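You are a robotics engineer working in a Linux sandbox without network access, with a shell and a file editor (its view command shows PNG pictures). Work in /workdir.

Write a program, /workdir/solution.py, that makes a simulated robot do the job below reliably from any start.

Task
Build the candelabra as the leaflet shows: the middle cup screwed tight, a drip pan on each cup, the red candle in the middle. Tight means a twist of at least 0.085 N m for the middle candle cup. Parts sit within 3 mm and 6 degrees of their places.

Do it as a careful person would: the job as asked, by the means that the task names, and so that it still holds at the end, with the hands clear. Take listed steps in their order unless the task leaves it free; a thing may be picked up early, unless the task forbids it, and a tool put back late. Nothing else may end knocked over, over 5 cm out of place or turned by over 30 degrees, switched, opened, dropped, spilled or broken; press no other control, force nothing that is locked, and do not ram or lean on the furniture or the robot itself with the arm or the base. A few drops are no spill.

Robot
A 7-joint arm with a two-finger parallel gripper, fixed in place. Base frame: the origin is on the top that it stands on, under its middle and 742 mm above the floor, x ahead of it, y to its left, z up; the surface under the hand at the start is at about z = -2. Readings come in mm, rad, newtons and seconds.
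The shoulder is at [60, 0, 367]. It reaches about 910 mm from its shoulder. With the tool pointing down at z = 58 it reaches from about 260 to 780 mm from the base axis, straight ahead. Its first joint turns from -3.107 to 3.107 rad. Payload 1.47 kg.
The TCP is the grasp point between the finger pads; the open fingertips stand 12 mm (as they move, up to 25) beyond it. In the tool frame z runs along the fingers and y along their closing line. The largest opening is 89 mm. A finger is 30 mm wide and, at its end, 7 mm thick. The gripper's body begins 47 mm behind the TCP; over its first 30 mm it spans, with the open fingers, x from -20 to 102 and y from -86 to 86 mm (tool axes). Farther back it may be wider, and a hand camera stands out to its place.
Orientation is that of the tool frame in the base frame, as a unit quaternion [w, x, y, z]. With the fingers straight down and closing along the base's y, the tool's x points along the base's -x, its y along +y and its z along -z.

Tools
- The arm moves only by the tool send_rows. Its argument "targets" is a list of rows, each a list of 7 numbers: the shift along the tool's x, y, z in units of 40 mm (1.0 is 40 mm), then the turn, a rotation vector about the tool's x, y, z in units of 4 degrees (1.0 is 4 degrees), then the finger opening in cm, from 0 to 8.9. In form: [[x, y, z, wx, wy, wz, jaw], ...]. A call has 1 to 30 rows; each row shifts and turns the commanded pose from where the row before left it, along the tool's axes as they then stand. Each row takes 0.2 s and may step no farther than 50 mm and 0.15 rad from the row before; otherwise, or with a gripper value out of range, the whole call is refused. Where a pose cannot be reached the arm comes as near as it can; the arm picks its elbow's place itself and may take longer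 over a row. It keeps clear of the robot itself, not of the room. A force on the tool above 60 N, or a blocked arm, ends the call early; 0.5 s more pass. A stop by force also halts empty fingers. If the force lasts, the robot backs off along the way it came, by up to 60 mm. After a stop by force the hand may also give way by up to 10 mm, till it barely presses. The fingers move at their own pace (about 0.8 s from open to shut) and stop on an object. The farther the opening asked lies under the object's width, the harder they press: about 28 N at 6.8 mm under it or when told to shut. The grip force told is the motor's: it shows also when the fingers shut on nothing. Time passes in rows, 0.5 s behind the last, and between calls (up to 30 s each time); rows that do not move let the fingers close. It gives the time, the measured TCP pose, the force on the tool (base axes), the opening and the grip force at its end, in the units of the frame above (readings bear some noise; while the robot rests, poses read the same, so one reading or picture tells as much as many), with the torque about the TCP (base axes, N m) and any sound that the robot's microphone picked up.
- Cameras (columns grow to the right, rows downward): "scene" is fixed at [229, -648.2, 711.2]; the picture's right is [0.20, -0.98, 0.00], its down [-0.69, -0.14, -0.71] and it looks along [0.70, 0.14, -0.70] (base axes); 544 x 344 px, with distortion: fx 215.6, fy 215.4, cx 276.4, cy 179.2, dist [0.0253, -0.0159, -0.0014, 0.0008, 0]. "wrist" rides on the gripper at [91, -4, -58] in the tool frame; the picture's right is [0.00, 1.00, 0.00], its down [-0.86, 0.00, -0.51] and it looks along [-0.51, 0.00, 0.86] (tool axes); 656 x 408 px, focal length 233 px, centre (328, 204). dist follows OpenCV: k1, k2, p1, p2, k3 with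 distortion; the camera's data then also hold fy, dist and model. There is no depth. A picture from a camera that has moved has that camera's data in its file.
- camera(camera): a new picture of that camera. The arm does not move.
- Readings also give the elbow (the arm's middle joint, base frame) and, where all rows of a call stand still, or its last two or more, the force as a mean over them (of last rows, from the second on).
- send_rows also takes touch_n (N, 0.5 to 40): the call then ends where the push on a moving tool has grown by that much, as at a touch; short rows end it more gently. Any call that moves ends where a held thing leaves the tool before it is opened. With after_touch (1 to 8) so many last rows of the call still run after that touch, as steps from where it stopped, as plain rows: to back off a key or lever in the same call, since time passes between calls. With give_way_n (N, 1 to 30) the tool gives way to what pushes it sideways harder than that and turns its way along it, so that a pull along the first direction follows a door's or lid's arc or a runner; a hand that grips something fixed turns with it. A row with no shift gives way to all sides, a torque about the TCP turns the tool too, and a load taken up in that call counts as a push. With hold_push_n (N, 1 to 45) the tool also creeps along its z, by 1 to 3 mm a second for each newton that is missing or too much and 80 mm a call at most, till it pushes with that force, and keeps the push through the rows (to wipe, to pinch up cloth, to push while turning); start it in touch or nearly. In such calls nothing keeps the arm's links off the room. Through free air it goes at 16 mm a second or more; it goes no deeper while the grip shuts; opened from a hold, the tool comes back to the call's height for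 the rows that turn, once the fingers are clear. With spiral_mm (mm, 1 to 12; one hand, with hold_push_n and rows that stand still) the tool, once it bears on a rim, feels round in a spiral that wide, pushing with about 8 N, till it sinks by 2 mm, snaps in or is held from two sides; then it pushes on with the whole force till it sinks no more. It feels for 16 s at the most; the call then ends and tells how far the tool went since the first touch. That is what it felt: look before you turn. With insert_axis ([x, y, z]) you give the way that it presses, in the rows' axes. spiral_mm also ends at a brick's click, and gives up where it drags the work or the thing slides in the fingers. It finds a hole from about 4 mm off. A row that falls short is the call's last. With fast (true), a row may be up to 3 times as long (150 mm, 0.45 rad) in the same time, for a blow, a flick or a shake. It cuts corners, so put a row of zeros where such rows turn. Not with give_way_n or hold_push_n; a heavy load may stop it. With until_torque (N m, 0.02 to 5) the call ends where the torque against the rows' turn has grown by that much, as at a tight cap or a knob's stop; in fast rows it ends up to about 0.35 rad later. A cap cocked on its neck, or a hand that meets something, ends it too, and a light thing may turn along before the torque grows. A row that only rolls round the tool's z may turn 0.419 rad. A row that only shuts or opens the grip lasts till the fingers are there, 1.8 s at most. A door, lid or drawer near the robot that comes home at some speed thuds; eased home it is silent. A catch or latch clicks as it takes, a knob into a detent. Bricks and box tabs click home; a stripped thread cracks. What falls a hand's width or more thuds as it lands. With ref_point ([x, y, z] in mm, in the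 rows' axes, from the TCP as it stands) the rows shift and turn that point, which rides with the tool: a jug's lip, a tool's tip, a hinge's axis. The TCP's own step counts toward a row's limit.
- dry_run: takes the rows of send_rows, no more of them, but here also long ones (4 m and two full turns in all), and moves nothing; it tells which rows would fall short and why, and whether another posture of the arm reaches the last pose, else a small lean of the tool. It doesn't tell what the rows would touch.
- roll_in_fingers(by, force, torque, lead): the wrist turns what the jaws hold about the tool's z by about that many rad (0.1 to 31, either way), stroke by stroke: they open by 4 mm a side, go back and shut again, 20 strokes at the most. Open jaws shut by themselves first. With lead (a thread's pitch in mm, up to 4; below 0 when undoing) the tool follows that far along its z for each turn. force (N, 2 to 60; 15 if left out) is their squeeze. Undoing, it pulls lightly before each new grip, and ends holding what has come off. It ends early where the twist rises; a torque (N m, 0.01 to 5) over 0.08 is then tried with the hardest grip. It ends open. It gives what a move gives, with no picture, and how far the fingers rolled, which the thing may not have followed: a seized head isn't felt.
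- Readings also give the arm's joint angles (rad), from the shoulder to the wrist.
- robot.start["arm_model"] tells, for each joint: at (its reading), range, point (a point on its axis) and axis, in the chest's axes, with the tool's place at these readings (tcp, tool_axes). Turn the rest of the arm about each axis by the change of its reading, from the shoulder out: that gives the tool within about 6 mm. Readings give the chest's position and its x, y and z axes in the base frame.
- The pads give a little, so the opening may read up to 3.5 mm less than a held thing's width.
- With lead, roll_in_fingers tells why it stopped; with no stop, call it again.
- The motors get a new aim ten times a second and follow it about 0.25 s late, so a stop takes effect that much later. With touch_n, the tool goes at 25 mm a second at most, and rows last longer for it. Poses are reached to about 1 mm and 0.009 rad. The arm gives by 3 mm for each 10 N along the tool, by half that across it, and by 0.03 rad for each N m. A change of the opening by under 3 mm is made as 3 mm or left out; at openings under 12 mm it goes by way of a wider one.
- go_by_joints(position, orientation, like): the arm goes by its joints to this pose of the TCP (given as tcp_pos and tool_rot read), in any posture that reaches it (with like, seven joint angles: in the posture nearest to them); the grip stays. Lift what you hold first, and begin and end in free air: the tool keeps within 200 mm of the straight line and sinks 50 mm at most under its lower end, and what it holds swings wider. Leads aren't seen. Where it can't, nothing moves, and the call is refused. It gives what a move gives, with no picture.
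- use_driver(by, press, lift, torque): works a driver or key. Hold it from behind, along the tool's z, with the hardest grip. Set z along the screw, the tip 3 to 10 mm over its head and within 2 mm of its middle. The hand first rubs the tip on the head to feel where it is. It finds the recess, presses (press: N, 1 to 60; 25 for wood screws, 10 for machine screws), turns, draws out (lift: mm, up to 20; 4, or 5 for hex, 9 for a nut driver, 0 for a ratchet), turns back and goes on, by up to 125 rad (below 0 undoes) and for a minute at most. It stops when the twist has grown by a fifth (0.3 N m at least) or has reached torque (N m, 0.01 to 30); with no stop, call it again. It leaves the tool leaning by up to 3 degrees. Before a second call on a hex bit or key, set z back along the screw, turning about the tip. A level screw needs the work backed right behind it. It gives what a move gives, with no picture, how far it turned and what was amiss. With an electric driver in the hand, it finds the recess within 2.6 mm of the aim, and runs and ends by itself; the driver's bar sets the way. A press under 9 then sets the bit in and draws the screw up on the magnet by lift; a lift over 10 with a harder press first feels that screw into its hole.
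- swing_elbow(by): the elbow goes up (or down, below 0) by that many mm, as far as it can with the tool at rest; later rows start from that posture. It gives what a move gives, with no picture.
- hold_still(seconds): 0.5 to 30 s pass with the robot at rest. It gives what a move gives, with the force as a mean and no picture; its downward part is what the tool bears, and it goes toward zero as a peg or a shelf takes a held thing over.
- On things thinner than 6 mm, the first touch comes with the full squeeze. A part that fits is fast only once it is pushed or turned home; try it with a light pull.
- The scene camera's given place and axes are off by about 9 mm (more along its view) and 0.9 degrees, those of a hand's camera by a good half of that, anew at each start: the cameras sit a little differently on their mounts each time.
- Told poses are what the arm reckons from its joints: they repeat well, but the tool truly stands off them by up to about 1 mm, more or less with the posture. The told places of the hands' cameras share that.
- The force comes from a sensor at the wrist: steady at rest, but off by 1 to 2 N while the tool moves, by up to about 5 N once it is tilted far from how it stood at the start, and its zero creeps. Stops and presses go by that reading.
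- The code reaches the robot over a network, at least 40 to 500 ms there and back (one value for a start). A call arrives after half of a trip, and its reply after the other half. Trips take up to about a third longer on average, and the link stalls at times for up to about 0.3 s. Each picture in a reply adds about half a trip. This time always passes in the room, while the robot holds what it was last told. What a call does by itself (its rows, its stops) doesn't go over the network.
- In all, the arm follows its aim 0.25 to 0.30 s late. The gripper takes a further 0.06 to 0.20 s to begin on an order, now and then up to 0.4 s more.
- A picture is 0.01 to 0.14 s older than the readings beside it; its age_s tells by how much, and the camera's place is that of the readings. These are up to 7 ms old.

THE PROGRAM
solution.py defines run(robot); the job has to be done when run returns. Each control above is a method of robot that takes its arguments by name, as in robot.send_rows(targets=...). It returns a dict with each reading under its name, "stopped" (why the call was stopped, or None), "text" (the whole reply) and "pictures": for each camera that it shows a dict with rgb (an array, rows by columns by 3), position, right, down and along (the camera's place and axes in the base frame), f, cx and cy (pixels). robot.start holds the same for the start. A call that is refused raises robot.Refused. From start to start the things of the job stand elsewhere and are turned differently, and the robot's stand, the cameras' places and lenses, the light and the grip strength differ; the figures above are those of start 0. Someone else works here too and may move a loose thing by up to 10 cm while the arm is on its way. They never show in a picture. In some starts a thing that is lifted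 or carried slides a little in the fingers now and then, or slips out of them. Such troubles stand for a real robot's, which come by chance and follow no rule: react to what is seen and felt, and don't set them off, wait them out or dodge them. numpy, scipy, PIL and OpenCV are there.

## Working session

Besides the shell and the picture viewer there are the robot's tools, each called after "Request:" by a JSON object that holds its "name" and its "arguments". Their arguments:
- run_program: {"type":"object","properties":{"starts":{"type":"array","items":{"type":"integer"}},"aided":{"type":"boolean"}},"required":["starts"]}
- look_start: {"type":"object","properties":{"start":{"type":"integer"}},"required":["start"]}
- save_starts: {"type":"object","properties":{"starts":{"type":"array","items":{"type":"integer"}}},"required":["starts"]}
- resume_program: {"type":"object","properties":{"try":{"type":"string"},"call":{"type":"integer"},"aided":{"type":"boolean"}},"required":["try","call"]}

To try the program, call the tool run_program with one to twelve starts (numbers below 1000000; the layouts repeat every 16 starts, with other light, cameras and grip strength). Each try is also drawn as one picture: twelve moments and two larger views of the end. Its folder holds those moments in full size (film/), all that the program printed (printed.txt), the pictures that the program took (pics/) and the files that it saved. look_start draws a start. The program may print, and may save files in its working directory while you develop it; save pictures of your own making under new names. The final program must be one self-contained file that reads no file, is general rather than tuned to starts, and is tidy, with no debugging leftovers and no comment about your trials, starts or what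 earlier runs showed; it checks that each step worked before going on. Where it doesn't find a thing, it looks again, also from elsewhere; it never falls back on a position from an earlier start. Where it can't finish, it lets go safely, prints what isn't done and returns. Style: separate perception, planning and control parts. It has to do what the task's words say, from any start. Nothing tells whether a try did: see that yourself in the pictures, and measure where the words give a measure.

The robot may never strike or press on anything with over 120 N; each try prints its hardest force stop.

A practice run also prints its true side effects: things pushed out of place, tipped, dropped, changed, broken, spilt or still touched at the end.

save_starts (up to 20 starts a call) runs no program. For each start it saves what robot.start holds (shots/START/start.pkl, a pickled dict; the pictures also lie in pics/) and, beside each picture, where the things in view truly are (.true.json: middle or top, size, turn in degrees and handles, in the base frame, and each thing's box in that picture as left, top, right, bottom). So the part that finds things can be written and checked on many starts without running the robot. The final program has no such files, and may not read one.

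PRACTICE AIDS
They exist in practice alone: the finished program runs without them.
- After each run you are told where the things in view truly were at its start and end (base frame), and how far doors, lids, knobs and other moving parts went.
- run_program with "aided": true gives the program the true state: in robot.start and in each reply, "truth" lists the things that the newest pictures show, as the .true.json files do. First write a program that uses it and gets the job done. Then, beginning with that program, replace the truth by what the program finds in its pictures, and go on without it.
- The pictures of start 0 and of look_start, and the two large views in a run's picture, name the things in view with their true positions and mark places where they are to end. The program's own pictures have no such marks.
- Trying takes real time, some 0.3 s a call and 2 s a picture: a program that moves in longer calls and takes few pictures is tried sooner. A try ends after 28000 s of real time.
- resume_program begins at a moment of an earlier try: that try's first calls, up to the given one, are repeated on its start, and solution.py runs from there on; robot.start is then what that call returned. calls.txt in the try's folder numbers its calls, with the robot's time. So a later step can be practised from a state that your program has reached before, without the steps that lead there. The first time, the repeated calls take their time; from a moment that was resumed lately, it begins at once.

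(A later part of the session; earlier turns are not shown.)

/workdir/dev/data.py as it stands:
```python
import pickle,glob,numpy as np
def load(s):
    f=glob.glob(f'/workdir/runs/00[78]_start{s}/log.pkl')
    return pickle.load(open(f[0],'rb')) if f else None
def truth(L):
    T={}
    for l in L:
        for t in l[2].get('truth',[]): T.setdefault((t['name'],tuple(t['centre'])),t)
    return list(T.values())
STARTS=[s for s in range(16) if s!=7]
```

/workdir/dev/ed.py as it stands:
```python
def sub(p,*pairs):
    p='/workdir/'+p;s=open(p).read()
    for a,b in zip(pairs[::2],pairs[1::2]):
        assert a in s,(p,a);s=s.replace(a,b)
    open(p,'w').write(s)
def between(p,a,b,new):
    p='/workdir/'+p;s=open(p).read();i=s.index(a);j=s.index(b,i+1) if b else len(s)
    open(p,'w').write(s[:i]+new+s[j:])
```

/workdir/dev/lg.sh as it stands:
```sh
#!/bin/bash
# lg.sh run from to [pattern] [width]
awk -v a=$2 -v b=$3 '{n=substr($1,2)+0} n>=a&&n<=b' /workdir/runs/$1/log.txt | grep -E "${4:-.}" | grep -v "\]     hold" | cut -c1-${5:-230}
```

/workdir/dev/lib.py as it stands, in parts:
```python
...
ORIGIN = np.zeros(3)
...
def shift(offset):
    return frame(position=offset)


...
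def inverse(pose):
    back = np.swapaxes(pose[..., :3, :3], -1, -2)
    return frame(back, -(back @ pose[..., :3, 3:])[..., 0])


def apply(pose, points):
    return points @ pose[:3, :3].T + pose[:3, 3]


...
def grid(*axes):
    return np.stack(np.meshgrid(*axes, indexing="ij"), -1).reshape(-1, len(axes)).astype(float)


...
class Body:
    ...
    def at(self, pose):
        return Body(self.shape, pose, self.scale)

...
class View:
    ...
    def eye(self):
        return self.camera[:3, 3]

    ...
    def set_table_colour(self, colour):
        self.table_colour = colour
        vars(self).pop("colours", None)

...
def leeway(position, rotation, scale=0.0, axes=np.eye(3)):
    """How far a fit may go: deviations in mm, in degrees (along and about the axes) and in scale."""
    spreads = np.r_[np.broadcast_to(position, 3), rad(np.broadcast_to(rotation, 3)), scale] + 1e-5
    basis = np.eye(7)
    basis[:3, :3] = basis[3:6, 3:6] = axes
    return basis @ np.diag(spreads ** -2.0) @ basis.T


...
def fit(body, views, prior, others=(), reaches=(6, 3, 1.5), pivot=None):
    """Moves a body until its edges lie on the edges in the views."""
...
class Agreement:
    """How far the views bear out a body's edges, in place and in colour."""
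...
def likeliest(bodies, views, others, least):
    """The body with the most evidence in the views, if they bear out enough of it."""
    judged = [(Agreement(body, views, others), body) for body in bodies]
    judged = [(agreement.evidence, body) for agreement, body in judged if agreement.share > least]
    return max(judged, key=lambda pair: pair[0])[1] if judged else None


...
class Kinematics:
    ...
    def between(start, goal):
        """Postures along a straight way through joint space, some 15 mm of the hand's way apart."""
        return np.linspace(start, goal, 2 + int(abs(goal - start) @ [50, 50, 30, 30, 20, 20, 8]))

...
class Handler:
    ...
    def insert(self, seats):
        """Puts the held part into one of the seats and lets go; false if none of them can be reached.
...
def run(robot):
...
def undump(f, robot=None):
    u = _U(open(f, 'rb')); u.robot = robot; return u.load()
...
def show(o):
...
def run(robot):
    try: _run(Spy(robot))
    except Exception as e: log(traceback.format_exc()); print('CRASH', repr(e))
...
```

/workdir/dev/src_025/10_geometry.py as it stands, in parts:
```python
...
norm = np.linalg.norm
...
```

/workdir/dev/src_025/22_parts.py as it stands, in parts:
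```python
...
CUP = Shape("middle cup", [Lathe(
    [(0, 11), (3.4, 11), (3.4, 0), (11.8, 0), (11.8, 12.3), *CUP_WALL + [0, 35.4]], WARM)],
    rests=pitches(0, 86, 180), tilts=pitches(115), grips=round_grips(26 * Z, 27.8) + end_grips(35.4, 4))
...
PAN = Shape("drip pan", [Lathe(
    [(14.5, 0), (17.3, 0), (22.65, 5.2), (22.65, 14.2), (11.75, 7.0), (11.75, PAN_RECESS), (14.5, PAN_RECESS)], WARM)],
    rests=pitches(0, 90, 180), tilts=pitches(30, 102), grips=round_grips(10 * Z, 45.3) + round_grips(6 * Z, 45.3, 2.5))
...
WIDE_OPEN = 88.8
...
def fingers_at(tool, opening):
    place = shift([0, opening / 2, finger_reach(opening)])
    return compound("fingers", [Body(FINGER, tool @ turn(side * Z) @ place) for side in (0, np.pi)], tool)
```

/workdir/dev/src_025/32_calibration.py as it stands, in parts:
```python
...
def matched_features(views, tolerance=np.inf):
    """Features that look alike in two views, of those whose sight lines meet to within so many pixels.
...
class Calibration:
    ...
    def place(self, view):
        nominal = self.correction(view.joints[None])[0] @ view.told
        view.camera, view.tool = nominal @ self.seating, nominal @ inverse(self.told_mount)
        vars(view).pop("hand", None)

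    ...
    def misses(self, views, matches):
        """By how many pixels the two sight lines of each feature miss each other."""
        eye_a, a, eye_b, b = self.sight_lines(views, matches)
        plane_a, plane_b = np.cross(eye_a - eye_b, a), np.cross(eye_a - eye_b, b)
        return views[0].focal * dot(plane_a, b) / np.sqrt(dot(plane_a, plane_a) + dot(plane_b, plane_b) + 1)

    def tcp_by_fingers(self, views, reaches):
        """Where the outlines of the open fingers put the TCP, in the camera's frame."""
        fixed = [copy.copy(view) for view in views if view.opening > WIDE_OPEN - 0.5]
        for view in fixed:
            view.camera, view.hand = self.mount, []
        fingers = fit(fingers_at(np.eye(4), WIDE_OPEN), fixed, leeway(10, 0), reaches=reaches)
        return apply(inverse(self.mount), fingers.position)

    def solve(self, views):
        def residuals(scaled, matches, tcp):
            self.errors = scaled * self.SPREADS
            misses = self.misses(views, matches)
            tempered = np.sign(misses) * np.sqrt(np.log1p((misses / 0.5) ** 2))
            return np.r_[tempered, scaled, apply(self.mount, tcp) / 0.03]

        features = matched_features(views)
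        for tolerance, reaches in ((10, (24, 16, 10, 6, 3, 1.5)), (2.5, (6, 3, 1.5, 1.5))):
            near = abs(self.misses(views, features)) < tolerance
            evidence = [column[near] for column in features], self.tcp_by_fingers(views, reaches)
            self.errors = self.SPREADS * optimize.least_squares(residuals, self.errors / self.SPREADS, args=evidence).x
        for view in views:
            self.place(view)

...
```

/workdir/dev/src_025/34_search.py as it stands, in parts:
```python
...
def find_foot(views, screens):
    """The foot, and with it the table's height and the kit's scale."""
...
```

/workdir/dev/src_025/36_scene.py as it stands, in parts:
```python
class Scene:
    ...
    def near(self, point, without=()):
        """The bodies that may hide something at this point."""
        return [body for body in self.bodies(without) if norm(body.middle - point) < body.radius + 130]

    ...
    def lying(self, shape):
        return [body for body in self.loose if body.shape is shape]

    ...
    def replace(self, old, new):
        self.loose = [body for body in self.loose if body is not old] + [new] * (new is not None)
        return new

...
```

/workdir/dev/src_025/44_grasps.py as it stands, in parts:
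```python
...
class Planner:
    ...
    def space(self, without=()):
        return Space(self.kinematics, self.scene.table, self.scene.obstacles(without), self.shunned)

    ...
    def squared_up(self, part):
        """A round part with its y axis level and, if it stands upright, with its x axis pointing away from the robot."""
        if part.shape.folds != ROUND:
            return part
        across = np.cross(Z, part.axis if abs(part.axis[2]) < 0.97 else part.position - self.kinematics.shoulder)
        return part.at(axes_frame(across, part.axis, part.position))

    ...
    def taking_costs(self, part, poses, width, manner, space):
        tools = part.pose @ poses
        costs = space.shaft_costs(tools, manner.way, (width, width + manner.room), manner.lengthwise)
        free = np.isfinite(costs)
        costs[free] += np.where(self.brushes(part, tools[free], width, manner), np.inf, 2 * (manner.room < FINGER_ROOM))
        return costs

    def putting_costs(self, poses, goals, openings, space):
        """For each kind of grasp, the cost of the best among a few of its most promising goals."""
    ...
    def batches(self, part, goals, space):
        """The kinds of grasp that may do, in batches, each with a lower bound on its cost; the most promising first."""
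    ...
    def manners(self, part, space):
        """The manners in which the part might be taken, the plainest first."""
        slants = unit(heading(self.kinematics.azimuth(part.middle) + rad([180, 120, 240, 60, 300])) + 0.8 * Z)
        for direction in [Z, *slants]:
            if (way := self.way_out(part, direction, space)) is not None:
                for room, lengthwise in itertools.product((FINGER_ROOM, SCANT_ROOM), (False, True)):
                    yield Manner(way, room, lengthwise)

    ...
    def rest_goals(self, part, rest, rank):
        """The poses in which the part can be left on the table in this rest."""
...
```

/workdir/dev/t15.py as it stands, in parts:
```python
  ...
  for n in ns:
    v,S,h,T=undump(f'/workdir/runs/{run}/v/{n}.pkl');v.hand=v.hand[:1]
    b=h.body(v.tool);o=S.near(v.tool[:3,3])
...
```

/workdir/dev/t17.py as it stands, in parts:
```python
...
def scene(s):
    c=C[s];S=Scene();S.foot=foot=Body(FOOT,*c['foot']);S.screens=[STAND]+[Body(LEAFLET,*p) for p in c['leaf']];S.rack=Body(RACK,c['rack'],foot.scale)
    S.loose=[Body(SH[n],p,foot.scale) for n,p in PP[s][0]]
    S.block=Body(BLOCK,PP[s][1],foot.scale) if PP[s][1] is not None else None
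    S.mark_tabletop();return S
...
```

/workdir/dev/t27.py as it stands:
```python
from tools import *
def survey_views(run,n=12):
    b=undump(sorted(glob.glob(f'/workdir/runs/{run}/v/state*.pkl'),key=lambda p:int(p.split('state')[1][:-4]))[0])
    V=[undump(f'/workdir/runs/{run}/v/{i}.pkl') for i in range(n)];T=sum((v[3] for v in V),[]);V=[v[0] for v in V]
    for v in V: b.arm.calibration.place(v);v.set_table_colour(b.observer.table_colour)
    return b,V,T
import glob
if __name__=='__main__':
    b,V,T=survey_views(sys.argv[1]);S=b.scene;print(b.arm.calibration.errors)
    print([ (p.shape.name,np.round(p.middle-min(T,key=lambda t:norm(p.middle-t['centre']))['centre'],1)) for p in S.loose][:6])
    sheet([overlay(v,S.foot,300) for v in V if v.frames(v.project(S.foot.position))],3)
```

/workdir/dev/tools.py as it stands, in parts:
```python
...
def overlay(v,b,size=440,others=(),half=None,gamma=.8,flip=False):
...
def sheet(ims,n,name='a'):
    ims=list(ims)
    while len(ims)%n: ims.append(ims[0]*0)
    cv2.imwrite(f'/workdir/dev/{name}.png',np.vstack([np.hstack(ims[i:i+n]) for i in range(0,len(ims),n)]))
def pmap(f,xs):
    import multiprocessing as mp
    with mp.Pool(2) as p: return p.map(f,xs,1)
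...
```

View /workdir/dev/a.png

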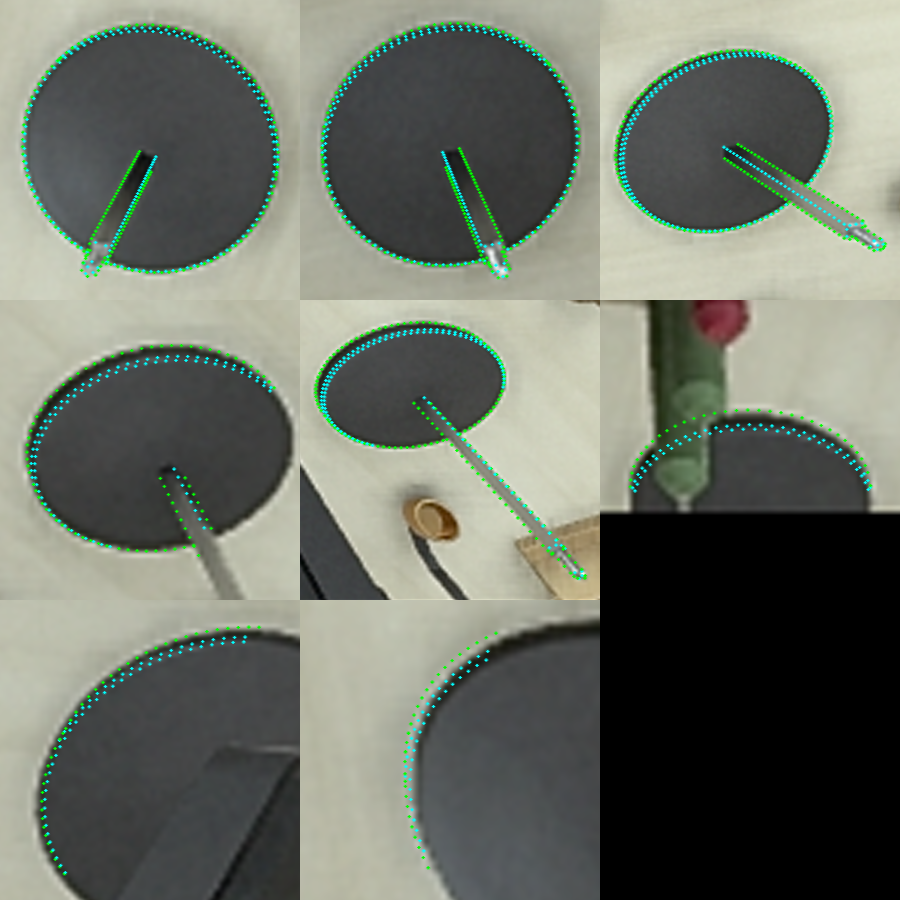

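```bash
cd /workdir/dev; cat > t28.py <<'E'
from t27 import *
np.set_printoptions(precision=3)
b,V,T=survey_views('025_start18',22);cal=b.arm.calibration
print(cal.errors/cal.SPREADS, V[0].focal, V[0].opening)
def rep(tag):
    f=find_foot(V[:12],b.scene.screens);print(tag,cal.errors/cal.SPREADS,f and (f.middle-[325,-273,61],f.scale))
im=[]
def fing():
    v=V[3];v.hand=[];im.append(overlay(v,fingers_at(v.tool,WIDE_OPEN),900)[300:620])
fing()
F=matched_features(V[:12]);m=cal.misses(V[:12],F);print(len(m),[(abs(m)<t).sum() for t in (.5,1,2.5,10)])
cal.solve(V[:12]);rep('again')
cal.solve(V);rep('close');fing()
m=cal.misses(V[:12],F);print(len(m),[(abs(m)<t).sum() for t in (.5,1,2.5,10)])
sheet(im,1)
E
timeout 400 python3 t28.py
```

```text
[-0.408 -0.147  1.237 -0.384 -0.621 -0.117 -1.385 -0.168  0.868  0.209  1.677] 241.6 88.8
808 [np.int64(442), np.int64(551), np.int64(610), np.int64(683)]
again [-0.408 -0.144  1.233 -0.367 -0.617 -0.113 -1.503 -0.221  0.824  0.219  1.642] (array([-2.206,  2.035, 18.714]), np.float64(0.9552093391211451))
close [-0.452 -0.097  1.193 -0.127 -0.511 -0.346 -1.474  0.973  4.032  0.958 -2.431] (array([-0.317,  1.952, 14.355]), np.float64(0.9601231090603632))
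808 [np.int64(410), np.int64(543), np.int64(609), np.int64(682)]
```

View /workdir/dev/a.png

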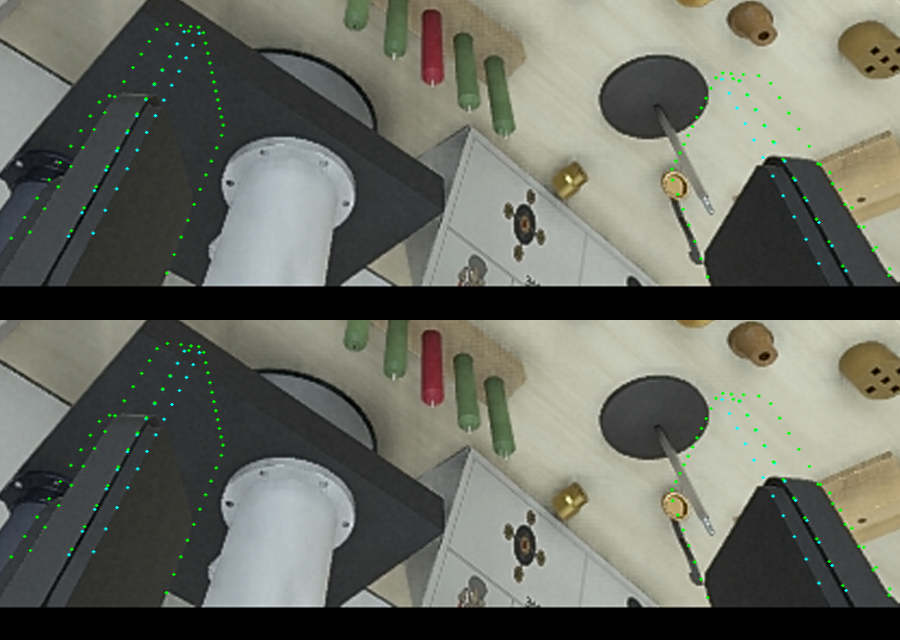

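```bash
cd /workdir; python3 - <<'E'
import sys;sys.path.insert(0,'dev')
from ed import *
between('src/32_calibration.py','    def tcp_by_fingers(','    def solve(','''    def tcp_by_fingers(self, views, offsets):
        """Where the outlines of the open fingers put the TCP, in the camera's frame; they are sought at these offsets."""
        fixed = [copy.copy(view) for view in views if view.opening > WIDE_OPEN - 0.5]
        for view in fixed:
            view.camera, view.hand = self.mount, []
        fingers, few = fingers_at(np.eye(4), WIDE_OPEN), fixed[::1 + len(fixed) // 4]
        tries = [fit(fingers.at(shift(offset)), few, leeway(10, 0), reaches=(16, 10, 6, 3, 1.5)) for offset in offsets]
        fingers = fit(likeliest(tries, fixed, (), -1), fixed, leeway(10, 0), reaches=(3, 1.5, 1.5))
        return apply(inverse(self.mount), fingers.position)

''')
sub('src/32_calibration.py','for tolerance, reaches in ((10, (24, 16, 10, 6, 3, 1.5)), (2.5, (6, 3, 1.5, 1.5))):',
'for tolerance, offsets in ((10, grid([-9, 0, 9], [-5, 0, 5], [-18, -9, 0, 9, 18])), (2.5, [ORIGIN])):','self.tcp_by_fingers(views, reaches)','self.tcp_by_fingers(views, offsets)')
E
dev/build.sh dev/lib.py dev/debug.py; cd dev; cat > t29.py <<'E'
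from t27 import *
np.set_printoptions(precision=1)
lib.log=lambda *a:0
def one(run):
    b,V,T=survey_views(run,12);cal=b.arm.calibration;cal.errors=np.zeros(11);t=time.process_time()
    for v in V: cal.place(v);v.set_table_colour(np.median(v.rgb.reshape(-1,3),0))
    cal.solve(V);f=find_foot(V,b.scene.screens);tr=[t for t in T if 'foot' in t['name']][0]
    return f"{run[9:]} {cal.errors[:3]} {f and f.middle-tr['centre']} {Agreement(fingers_at(V[3].tool,WIDE_OPEN),[V[3]],).share if not setattr(V[3],'hand',[]) else 0:.2f} {time.process_time()-t:.0f}s"
print(*pmap(one,[d.split('/')[-1] for a in sys.argv[1:] for d in sorted(glob.glob(f'/workdir/runs/{a}*'))]),sep=' | ')
E
timeout 570 python3 t29.py 025 024
```

```text
1 [-4.3  5.4  3.2] [0.3 0.3 0.2] 0.76 7s | 13 [  1.5  -1.9 -10.3] [0.6 0.5 0. ] 0.73 7s | 15 [-5.4  0.3 -2.1] [-0.1  0.4 -1. ] 0.61 7s | 16 [ 1.6  3.2 -1.7] [0.3 0.4 0.4] 0.78 7s | 18 [-1.4 -7.4 19.7] [ 0.3 -0.4  0. ] 0.70 7s | 20 [-1.4  0.8 14.1] [ 0.2  0.5 -0.6] 0.68 7s | 21 [ 2.7 -0.4 -9.2] [ 1.8 -1.3 -0.4] 0.71 7s | 22 [ 4.6  3.1 -2.6] [ 0.7 -0.8 -0.2] 0.70 7s | 23 [-1.9  0.4  9.7] [ 0.7 -0.1 -0.6] 0.85 7s | 24 [ 4.2 -3.4  2.8] [0.2 0.3 0.4] 0.72 7s | 3 [-2.  -2.8  3.7] [ 0.6  0.2 -0.6] 0.70 7s | 30 [-4.6  7.8  7. ] [-0.1  0.1  0.7] 0.74 7s | 1 [-4.3  5.5  3.2] [0.  0.4 0.2] 0.75 7s | 10 [ 0.9 -0.7  6.4] [0.  0.5 0.6] 0.78 7s | 11 [-4.9  4.2  9.3] [-0.7  0.6 -0.6] 0.80 7s | 12 [0.7 8.7 6.8] [-1.1  0.1 -0.1] 0.72 7s | 13 [  1.5  -2.2 -10.3] [ 0.5  0.5 -0.1] 0.73 8s | 14 [-2.1  2.   3.6] [-0.5 -0.2  0.2] 0.68 8s | 15 [-5.3  0.2 -2. ] [-0.1  0.1 -1.3] 0.61 8s | 2 [-4.6  3.3  2.5] [-0.8 -0.   0.1] 0.71 7s | 3 [-2.  -2.7  3.7] [ 0.4  0.2 -0.3] 0.71 7s | 5 [-3.2 -0.3 -7.9] [ 0.3 -1.2 -0.2] 0.74 7s | 8 [-1.7  1.6  0.6] [-0.8  0.6  0.9] 0.69 7s | 9 [-3.7  1.9  4.9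] [-1.3  0.6 -0.4] 0.70 7s
```

```bash
cd /workdir; dev/lg.sh 025_start24 1130 1183 'SEAT|view|follow_work' 200 | cut -c1-170 | sed 's/follow_work.*True//' | tail -32; dev/lg.sh 025_start16 640 760 'pick|update| hold 0' 260 | cut -c1-230 | head -16
```

```text
[1162] SEAT drip pan on the second arm 4 share=0.87 misfit=0.58 off=[-0.1  -0.96 -1.  ] deg=1.3 
[1162]  <foot [539.8  -78.91  69.  ] s=1.089 tilt=0.0 yaw=94.5 | candelabra foot err=[0.8  0.09 1.  ] tilt=0 yaw=-176.0> 
[1162] SEAT drip pan on the third arm 4 None
[1162]  <foot [539.8  -78.89  69.  ] s=1.089 tilt=0.0 yaw=94.5 | candelabra foot err=[0.8  0.11 1.  ] tilt=0 yaw=-176.0> 
[1162] SEAT drip pan on the fourth arm 4 share=0.86 misfit=0.51 off=[ 0.6   0.63 -0.86] deg=0.7 | drip pan err=[-0.14  0.13  0.26] tilt=1 yaw=-20.0
[1162]  <foot [539.8  -78.89  69.  ] s=1.089 tilt=0.0 yaw=94.5 | candelabra foot err=[0.8  0.11 1.  ] tilt=0 yaw=-176.0> 
[1162] SEAT drip pan on the middle cup 4 share=0.82 misfit=0.44 off=[ 0.84 -0.5  -0.39] deg=0.5 | drip pan err=[ 0.27 -0.04  0.41] tilt=0 yaw=3.0
[1162]  <foot [539.8  -78.89  69.  ] s=1.089 tilt=0.0 yaw=94.5 | candelabra foot err=[0.8  0.11 1.  ] tilt=0 yaw=-176.0> 
[1162] SEAT green candle on the first arm 4 share=0.85 misfit=0.39 off=[-0.77  0.02 -0.55] deg=0.6 | green candle err=[0.49 0.12 0.57] tilt=2 yaw=-58.0
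[1162]  <foot [539.8  -78.88  69.  ] s=1.089 tilt=0.0 yaw=94.5 | candelabra foot err=[0.8  0.12 1.  ] tilt=0 yaw=-176.0> 
[1162] SEAT green candle on the second arm 4 share=0.83 misfit=0.32 off=[-0.47 -0.59  0.19] deg=0.7 | green candle err=[-0.08 -0.62  1.2 ] tilt=2 yaw=96.0
[1162]  <foot [539.8  -78.89  69.  ] s=1.089 tilt=0.0 yaw=94.5 | candelabra foot err=[0.8  0.11 1.  ] tilt=0 yaw=-176.0> 
[1162] SEAT green candle on the third arm 4 share=0.85 misfit=0.39 off=[-0.91 -0.21  0.08] deg=0.7 | green candle err=[0.71 0.3  0.82] tilt=1 yaw=-85.0
[1162]  <foot [539.8  -78.88  69.  ] s=1.089 tilt=0.0 yaw=94.5 | candelabra foot err=[0.8  0.12 1.  ] tilt=0 yaw=-176.0> 
[1162] SEAT green candle on the fourth arm 4 share=0.85 misfit=0.35 off=[-0.71  0.47 -0.01] deg=0.8 | green candle err=[0.34 0.06 0.62] tilt=1 yaw=-143.0
[1162]  <foot [539.8  -78.88  69.  ] s=1.089 tilt=0.0 yaw=94.5 | candelabra foot err=[0.8  0.12 1.  ] tilt=0 yaw=-176.0> 
[1162] SEAT red candle on the middle cup 4 share=0.84 misfit=0.16 off=[ 0.34  0.1  -0.13] deg=0.1 
[1167] view 247
[1167]  <foot [540.01 -78.93  69.  ] s=1.089 tilt=0.0 yaw=94.4 | candelabra foot err=[1.01 0.07 1.  ] tilt=0 yaw=-176.0> 
[1167]  <foot [540.02 -78.93  69.  ] s=1.089 tilt=0.0 yaw=94.4 | candelabra foot err=[1.02 0.07 1.  ] tilt=0 yaw=-176.0> 
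[1172] view 248
[1172]  <foot [540.13 -78.77  69.  ] s=1.089 tilt=0.0 yaw=94.5 | candelabra foot err=[1.13 0.23 1.  ] tilt=0 yaw=-176.0> 
[1172]  <foot [540.06 -78.85  69.  ] s=1.089 tilt=0.0 yaw=94.5 | candelabra foot err=[1.06 0.15 1.  ] tilt=0 yaw=-176.0> 
[1172] SEAT drip pan on the third arm 2 None
[1177] view 249
[1177]  <foot [539.83 -78.88  69.  ] s=1.089 tilt=0.0 yaw=94.4 | candelabra foot err=[0.83 0.12 1.  ] tilt=0 yaw=-176.0> 
[1177]  <foot [539.89 -78.9   69.  ] s=1.089 tilt=0.0 yaw=94.5 | candelabra foot err=[0.89 0.1  1.  ] tilt=0 yaw=-176.0> 
[1177] SEAT drip pan on the third arm 3 None
[1182] view 250
[1182]  <foot [539.9  -78.81  69.  ] s=1.089 tilt=0.0 yaw=94.6 | candelabra foot err=[0.9  0.19 1.  ] tilt=0 yaw=-176.0> 
[1182]  <foot [539.9  -78.86  69.  ] s=1.089 tilt=0.0 yaw=94.5 | candelabra foot err=[0.9  0.14 1.  ] tilt=0 yaw=-176.0> 
[1182] SEAT drip pan on the third arm 4 None
[640] hold 0.86 seen=293 moved [-0.14  0.04 -0.04] deg [0.04 0.13 0.07] <collar [531.46 -56.83  73.25] s=1.117 tilt=0.2 yaw=-7.0 | flanged wooden collar err=[-0.54 -0.83 -0.75] tilt=0 yaw=117.0>
[644] hold 0.89 seen=293 moved [-0.09  0.    0.11] deg [0.03 0.05 0.  ] <collar [ 608.39 -259.87  217.02] s=1.117 tilt=0.0 yaw=-22.6 | flanged wooden collar err=[-0.61  0.13 -0.98] tilt=0 yaw=101.0>
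[647] hold 0.86 seen=294 moved [-0.01  0.   -0.05] deg [ 0.01 -0.08  0.  ] <collar [ 608.5  -258.82  172.86] s=1.117 tilt=0.0 yaw=-23.1 | flanged wooden collar err=[-0.5   0.18 -1.14] tilt=0 yaw=100.0>
[652] hold 0.81 seen=282 moved [ 0.2   0.01 -0.09] deg [ 0.03 -0.05  0.  ] <collar [ 608.45 -259.36  116.29] s=1.117 tilt=0.1 yaw=-23.1 | flanged wooden collar err=[-0.55 -0.36 -0.71] tilt=0 yaw=100.0>
[664] update [<middle cup [ 473.66 -154.3    12.7 ] s=1.117 tilt=85.9 yaw=-125.3 > [v139] ~] -> <middle cup [ 473.23 -157.75   13.  ] s=1.117 tilt=84.6 yaw=-128.5 >  
[669] update [<middle cup [ 473.23 -157.75   13.  ] s=1.117 tilt=84.6 yaw=-128.5 > [v139 v140] ~] -> <middle cup [ 473.01 -157.87   12.83] s=1.117 tilt=83.8 yaw=-131.0 >  
[669] pick  -> None  
[669] pick  -> None  
[669] pick  -> Pick(cost=44.6 grip=[ 0.  0. 26.] at=[-16.3   -0.    38.02] z=[ 0.98  0.   -0.17] x=[-0.17  0.   -0.98] way=[ 0.  0. 60.] room=16.0 False table)  
[669] pick  -> None  
[669] pick  -> Pick(cost=53.5 grip=[ 0.  0. 26.] at=[-19.81  -0.    32.54] z=[ 0.98  0.   -0.17] x=[-0.17  0.   -0.98] way=[ 0.  0. 60.] room=16.0 False table)  
[683] hold 0.84 seen=178 moved [-0.03  0.01 -0.02] deg [ 0.02  0.07 -0.  ] <middle cup [ 474.43 -157.92   73.09] s=1.117 tilt=83.9 yaw=160.2 >
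[688] hold 0.85 seen=180 moved [ 0.02  0.   -0.04] deg [ 0.01  0.08 -0.01] <middle cup [533.79 -63.76  67.26] s=1.117 tilt=86.1 yaw=174.1 >
[696] update [<middle cup [533.53 -62.99  12.76] s=1.117 tilt=86.1 yaw=174.3 > [v145] ~] -> <middle cup [534.76 -63.49  13.  ] s=1.117 tilt=84.8 yaw=173.9 >  
[701] update [<middle cup [534.76 -63.49  13.  ] s=1.117 tilt=84.8 yaw=173.9 > [v145 v146] ~] -> <middle cup [534.38 -63.62  12.61] s=1.117 tilt=82.8 yaw=173.8 >  
[701] pick  -> None  
```

```bash
cd /workdir; grep "SEAT drip pan on the third" runs/025_start24/log.txt | head -2 | cut -c1-200;  grep "SEAT green candle on the third" runs/025_start24/log.txt | head -1 | cut -c1-200; dev/lg.sh 025_start24 975 1012 ' hold 0|lower|view|send' 330 | sed 's/seen.*deg/deg/; s/n=.*p=/p=/; s/ w=.*//' | cut -c1-190; cd dev; timeout 100 python3 vv.py 025_start24:247,248,249 -z 110
```

```text
[773] SEAT drip pan on the third arm 2 share=0.79 misfit=0.70 off=[-0.59 -0.65 -1.43] deg=0.8 | drip pan err=[ 0.55 -0.07 -0.16] tilt=1 yaw=-57.0
[1162] SEAT drip pan on the third arm 4 None
[1056] SEAT green candle on the third arm 2 share=0.84 misfit=0.44 off=[-1.05  0.08  0.  ] deg=0.6 | green candle err=[ 0.88 -0.02  0.79] tilt=1 yaw=-85.0
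[976] view 204
[977]     send p=[371.2 -53.1 127.1] F=[-0.5 -0.1 -0.3]
[979] view 205
[980]     send p=[371.1 -52.8  97.6] F=[-0.6  0.1 -0.2]
[981]     send p=[371.  -52.7  97.7] F=[-0.5  0.2 -0.3]
[982]     send p=[370.9 -53.2 157.2] F=[-0.5 -0.2 -0.7]
[984] hold 0.64 deg [-0.39  6.45  3.23] <green candle [369.86 -52.96 106.55] s=1.089 tilt=6.6 yaw=-13.0 | green candle err=[-2.14  0.04 11.55] tilt=0 yaw=-50.0>
[984] view 206
[987]     send p=[448.7 -85.8 290.6] F=[-0.5 -0.3 -0.4]
[989] hold 0.80 deg [ 0.71 -7.35  5.04] <green candle [442.7  -85.74 230.58] s=1.089 tilt=6.8 yaw=-30.5 | green candle err=[ 0.7  -0.74  0.58] tilt=6 yaw=-63.0>
[989] view 207
[990]     send p=[448.7 -85.8 290.9] F=[-0.3 -0.3 -0.4]
[993]     send p=[641.2 -69.3 297.7] F=[-0.4 -0.4 -0.9]
[995] hold 0.81 deg [ 0.04  0.27 -0.02] <green candle [640.16 -70.07 237.63] s=1.089 tilt=2.4 yaw=-25.9 | green candle err=[ 0.16 -0.07  1.63] tilt=2 yaw=-58.0>
[995] view 208
[996]     send p=[641.9 -68.7 252.6] F=[-0.4  0.1 -0.4]
[998] hold 0.79 deg [0.07 0.16 0.02] <green candle [640.7  -70.1  192.27] s=1.089 tilt=2.6 yaw=-25.4 | green candle err=[ 0.7  -0.1   1.27] tilt=2 yaw=-58.0>
[998] view 209
[999]     send p=[640.9 -68.5 245.8] F=[-0.5  0.1 -0.7]
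[1000]     send p=[641.2 -68.2 234.4] F=[0.2 0.3 0. ]
[1000] lower  -> 16.33 at 1.5 N dev=[ 0.07 -0.28] rel=[84.59 49.2 ] 
[1001]     send p=[641.1 -69.1 218.3] F=[-0.3  0.3  1.3]
[1001] lower  -> 0.22 at 6.0 N dev=[ 0.29 -0.92] rel=[84.81 48.56] 
[1003] hold 0.78 deg [ 0.02  0.89 -0.01] <green candle [640.35 -70.2  158.07] s=1.089 tilt=2.1 yaw=-25.4 | green candle err=[ 1.35 -0.2   1.07] tilt=2 yaw=-58.0>
[1003] view 210
[1004]     send p=[640.5 -69.  217.4] F=[-0.7  0.1 -0.1]
[1005]     send p=[640.3 -66.8 295.7] F=[-0.1  0.1 -0.1]
[1008] view 211
[1011] view 212
```

View /workdir/dev/a.png

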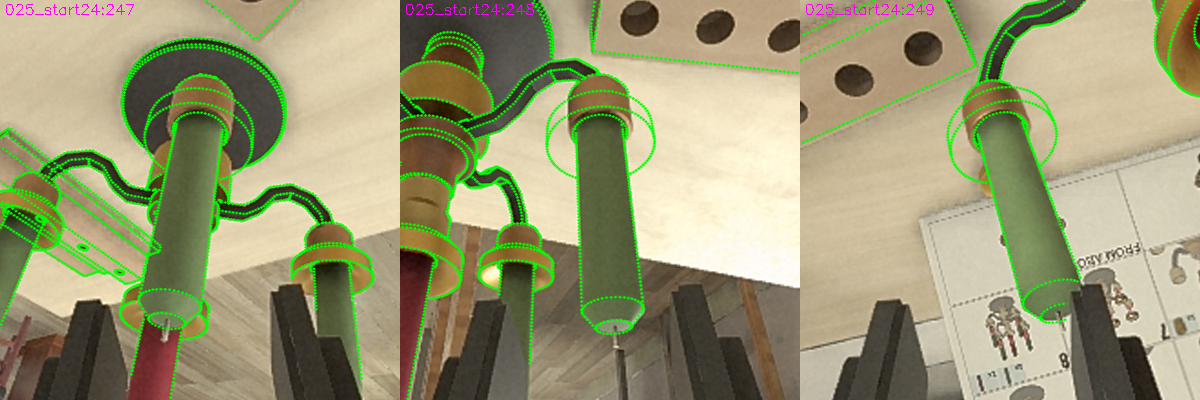

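```bash
cd /workdir/dev; cat > t30.py <<'E'
from tools import *
run=sys.argv[1];known=[]
for n in range(int(sys.argv[2]),int(sys.argv[3])):
    v,S,h,T=undump(f'/workdir/runs/{run}/v/{n}.pkl')
    o=''
    for seat,b in S.mounted.items():
        if seat.shape is PAN and sys.argv[4] in seat.name:
            a=Agreement(b,[v],S.near(b.middle,[b]),2)
            if a.seen>25: o=f'{n}:{a.share:.2f}'
    print(o,end=' ') if o else 0
    for t in T:
        if t['name']=='drip pan' and t['centre'][2]<40 and all(norm(np.subtract(t['centre'],k))>12 for k in known): known.append(t['centre']);print(f'<{n} {t["centre"]} t{t["tilt"]}>',end=' ')
E
timeout 300 python3 t30.py 025_start24 150 256 third
```

```text
<150 [481.0, -244.0, 4.0] t0> <150 [327.0, 212.0, 4.0] t0> <150 [405.0, 131.0, 4.0] t0> 160:0.64 161:0.65 167:0.74 168:0.76 169:0.69 170:0.75 171:0.84 180:0.76 181:0.78 187:0.79 188:0.79 189:0.80 190:0.75 191:0.81 192:0.68 193:0.80 194:0.87 195:0.90 196:0.26 <196 [352.0, -218.0, 4.0] t0> 200:0.24 201:0.25 202:0.29 203:0.19 204:0.15 205:0.19 206:0.14 207:0.34 213:0.31 214:0.15 218:0.28 219:0.25 220:0.20 221:0.28 222:0.35 223:0.15 224:0.06 228:0.22 229:0.18 230:0.10 231:0.33 232:0.30 238:0.29 239:0.25 240:0.08 241:0.27 242:0.28 243:0.28 244:0.29 245:0.18 246:0.21 247:0.26 248:0.17 249:0.26 250:0.25 
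```

```bash
cd /workdir; grep -n -A14 "\] view 195" runs/025_start24/log.txt | cut -c1-210; ls runs/025_start24; grep -n -B3 -A3 "^92[0-3]" runs/025_start24/calls.txt | cut -c1-150 | head -12; cd dev; timeout 100 python3 vv.py 025_start24:195,196
```

```text
1485:[934] view 195
1486-[935]     send n=19 sum=[-0.14 -0.05 74.96] {'touch_n': 4.0} t=1985 p=[405.5 -68.9  97.8] F=[-0.5 -0.3 -0.2] w=38.4 Tz=0.01   
1487-[936]     send n=1 sum=[ 0.  0. -0.]  t=1987 p=[405.3 -69.1  97.9] F=[-0.6 -0.1  0.2] w=22.0 Tz=0.02   
1488-[937]     send n=30 sum=[   0.     -0.57 -118.42] {'touch_n': 11.0} t=1994 p=[406.1 -70.  214.6] F=[-0.4  0.  -0.7] w=22.0 Tz=0.01   
1489-[938]     send n=8 sum=[  0.    -0.15 -31.58] {'touch_n': 11.0} t=1996 p=[406.1 -70.  245.9] F=[-0.6 -0.2 -0.6] w=22.0 Tz=0.01   
1490-[939]     hold  t=1998 p=[406.  -69.9 245.6] F=[-0.4 -0.1 -0.4] w=22.0 Tz=0.01   
1491-[940] hold 0.78 seen=168 moved [-1.31  0.27 -0.07] deg [-0.16 -1.21 -0.34] <green candle [416.09 -74.18 207.44] s=1.089 tilt=1.3 yaw=-11.3 | green candle err=[ 0.09 -0.18  0.44] tilt=0 yaw=-144.0>
1492-[940] view 196
1493-[940] grasp  -> None  
1494-[940] fetch  -> None  cpu=1.3
1495-[940] === advance [green candle on the first arm] real=1700 cpu=111
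1496-[941]     go_b dq=0.00 dp=0.9 t=1999 p=[407.  -69.9 290. ] F=[-0.1  0.  -0.7] w=22.0 Tz=0.01   
1497-[942]     go_b dq=0.09 dp=1.0 t=2002 p=[ 538.6 -171.4  290. ] F=[-0.5  0.2 -0.6] w=22.0 Tz=0.01   
1498-[943]     send n=2 sum=[ 0.67  0.56 11.33] {'touch_n': 4.0} t=2004 p=[ 540.1 -173.   278. ] F=[-0.3  0.  -0.7] w=22.0 Tz=0.01   
1499-[944]     hold  t=2005 p=[ 540.  -172.8  278. ] F=[-0.4  0.1 -0.7] w=22.0 Tz=0.01   
calls.txt
film
film.png
log.txt
pics
printed.txt
solution.py
v
917-917 1954.2 s camera
918-918 1956.9 s go_by_joints
919-919 1959.9 s send_rows
920:920 1961.1 s hold_still
921:921 1961.3 s camera
922:922 1962.6 s go_by_joints
923:923 1964.5 s go_by_joints
924-924 1966.9 s send_rows
925-925 1968.1 s hold_still
926-926 1968.3 s camera
```

View /workdir/dev/a.png

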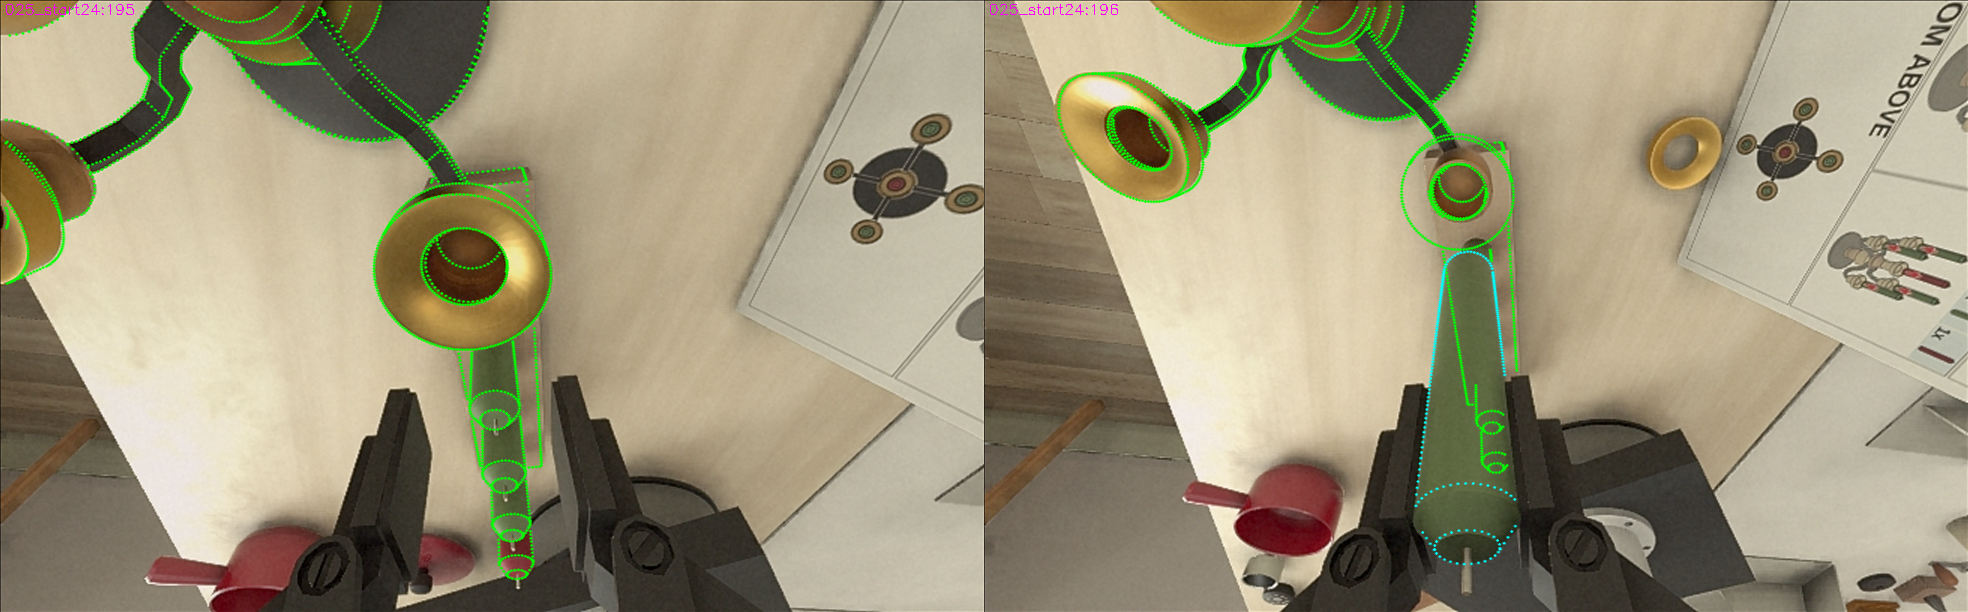

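```bash
cd /workdir; ls runs/025_start16/v | grep -E "state(6[5-9]|7[0-4])"; cd dev; cat > t31.py <<'E'
from tools import *
lib.log=lambda *a:0
b=undump('/workdir/runs/025_start16/v/'+sys.argv[1]);S,P=b.scene,b.planner
part=S.lying(CUP)[0];part=S.replace(part,P.squared_up(part));print(show(part))
g=P.rest_goals(part,CUP.rests[0],0);print(g.poses[:,:3,3],g.costs);sp=P.space([part])
for bound,G,kinds in P.batches(part,g,sp):
    for m in itertools.islice(P.manners(part,sp),2):
        print(bound,len(kinds),P.taking_costs(part,G.poses[kinds],G.width,m,sp).min(1),P.putting_costs(G.poses[kinds],g,G.openings,sp))
E
timeout 100 python3 t31.py $(ls ../runs/025_start16/v | grep -E "state69" | head -1)
```

```text
state65.pkl
state654.pkl
state660.pkl
state683.pkl
state691.pkl
state715.pkl
state723.pkl
state747.pkl
<middle cup [533.53 -62.99  12.76] s=1.117 tilt=86.1 yaw=172.7 >
[[ 533.41  -64.31   -2.71]
 [ 473.41 -154.31   -2.71]
 [ 443.41 -214.31   -2.71]
 [ 548.41   -4.31   -2.71]
 [ 533.41 -124.31   -2.71]
 [ 308.41 -349.31   -2.71]] [1.32 1.36 1.57 1.59 5.89 1.68]
3.894738345540195 10 [inf inf inf inf inf inf inf inf inf inf] [2.5  2.08 2.37 3.26 2.05 2.22 2.62 2.02 3.25 2.81]
3.894738345540195 10 [inf inf inf inf inf inf inf inf inf inf] [3.01 1.92 2.27 3.97 1.93 2.26 2.45 1.92 3.88 2.87]
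4.32434282528647 10 [inf inf inf inf inf inf inf inf inf inf] [1.7  2.05 3.32 3.28 1.87 2.45 4.12 2.59 1.68 2.8 ]
4.32434282528647 10 [inf inf inf inf inf inf inf inf inf inf] [1.7  2.19 3.16 3.49 1.83 2.49 4.16 3.81 1.68 2.85]
4.57321153345297 10 [inf inf inf inf inf inf inf inf inf inf] [2.41 2.16 2.13 1.7  1.73 4.46 4.15 1.66 3.12 3.49]
4.57321153345297 10 [inf inf inf inf inf inf inf inf inf inf] [2.5  1.92 1.91 1.82 1.69 4.57 4.76 1.72 2.82 3.34]
4.951705111508418 10 [inf inf inf inf inf inf inf inf inf inf] [2.61 4.28 3.62 1.69  inf  inf 2.21 3.96 4.28 2.81]
4.951705111508418 10 [inf inf inf inf inf inf inf inf inf inf] [2.45 3.76 3.64 1.69 4.39 4.   2.18 3.62 4.28 3.07]
5.282993323355341 6 [inf inf inf inf inf inf] [3.16 3.03 4.81 4.   4.27 5.48]
5.282993323355341 6 [inf inf inf inf inf inf] [3.25 2.98 4.66 4.61 4.27 5.77]
```

```bash
cd /workdir; dev/lg.sh 025_start16 385 420 ' hold 0|lower|view|update' 400 | sed 's/update.*->//' | cut -c1-210; cd dev; timeout 100 python3 vv.py 025_start16:84,85 -z 130
```

```text
[387] view 81
[387]  <arm [ 316.32 -334.15    8.11] s=1.117 tilt=90.4 yaw=-37.1 | candle arm err=[-0.68  0.85 -0.89] tilt=90 yaw=-36.0>  
[393] view 82
[396] view 83
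[401] hold 0.47 seen=302 moved [0. 0. 0.] deg [-0.  0.  0.] <arm [ 316.47 -333.03   67.21] s=1.117 tilt=90.3 yaw=-36.9 | candle arm err=[1.47 1.97 2.21] tilt=91 yaw=-32.0>
[401] view 84
[407] hold 0.50 seen=271 moved [-9.75 -0.05 16.  ] deg [  0.05 -15.94  -0.  ] <arm [ 308.77 -348.27   59.65] s=1.117 tilt=77.3 yaw=-175.7 | candle arm err=[ 0.77 -1.27 -1.35] tilt=91 yaw=-170.0>
[407] view 85
[412] hold 0.49 seen=271 moved [0. 0. 0.] deg [ 0. -0. -0.] <arm [ 308.06 -349.42   62.94] s=1.117 tilt=89.8 yaw=-175.0 | candle arm err=[ 0.06 -1.42 -1.06] tilt=103 yaw=-170.0>
[412] view 86
[413] lower  -> 8.39 at 1.5 N dev=[1.01 0.13] rel=[259.9   34.22] 
[420] view 87
[420]  None  
```

View /workdir/dev/a.png

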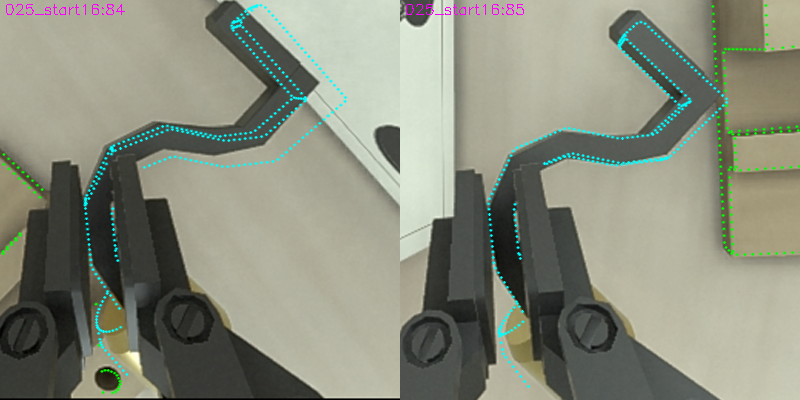

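```bash
cd /workdir; grep -n "class Grip" -A10 src/20_solids.py; grep -n "\.round\b" src/* | grep -v np.round | cut -c1-140; grep -n "^class Body" -A62 src/20_solids.py | grep -n "def " ; grep -n "def line_path" -A10 src/10_geometry.py; grep -n "def find_clutter" -A22 src/34_search.py | tail -8
```

```text
182:class Grip:
183-    """Where a part can be held: the fingers close along the y axis of this place, to this width."""
184-
185-    def __init__(self, place, width, cost, is_round=False):
186-        self.place, self.width, self.cost, self.round = place, width, cost, is_round
187-
188-
189-class Shape:
190-    """A rigid thing.
191-
192-    rests: the rotations in which it can lie on the table, the handiest first.
src/20_solids.py:186:        self.place, self.width, self.cost, self.round = place, width, cost, is_round
src/38_hold.py:12:        if grip.round:
src/38_hold.py:30:            prior = leeway((freedom, 0.1, freedom), (0.2, 2 * freedom, 2 * freedom if self.grip.round else 0.2), axes=axes
4:222-    def __init__(self, shape, pose=np.eye(4), scale=1.0):
7:225-    def at(self, pose):
10:228-    def point(self, local):
14:232-    def position(self):
18:236-    def axis(self):
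22:240-    def middle(self):
26:244-    def radius(self):
30:248-    def surface(self):
33:251-    def local(self, solid, points):
36:254-    def distance(self, points):
39:257-    def crossed(self, origins, directions, near, far, depth):
49:267-    def edges(self, eye, spacing):
61:279-def compound(name, bodies, pose):
111:def line_path(start, end, step=20.0, step_angle=0.13):
112-    """Evenly spaced poses after start, up to and including end."""
113-    distance, angle = gap(start, end)
114-    count = int(max(1, np.ceil(distance / step), np.ceil(angle / step_angle)))
115-    share = np.arange(1, count + 1)[:, None] / count
116-    poses = start @ turn(share * rotvec_of(inverse(start) @ end))
117-    poses[:, :3, 3] = start[:3, 3] + share * (end[:3, 3] - start[:3, 3])
118-    return poses
119-
120-
121-def grid(*axes):
297-    """The strongly coloured things that are no parts of the kit."""
298-    volume = Volume(views, foot.position, 650, foot.position[2] + np.arange(10, 101, 10), 10, screens)
299-    solid = volume.agreed[..., WARM:].max(-1) > 0.55
300-    points = volume.points[solid]
301-    solid[solid] = cKDTree(np.vstack([body.surface[:, :2] for body in known])).query(points[:, :2])[0] > 15
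302-    labels, count = ndimage.label(solid, np.ones((3, 3, 3)))
303-    clouds = (volume.points[labels == label + 1] for label in range(count))
304-    return [enclosure(cloud) for cloud in clouds if len(cloud) > 60]
```

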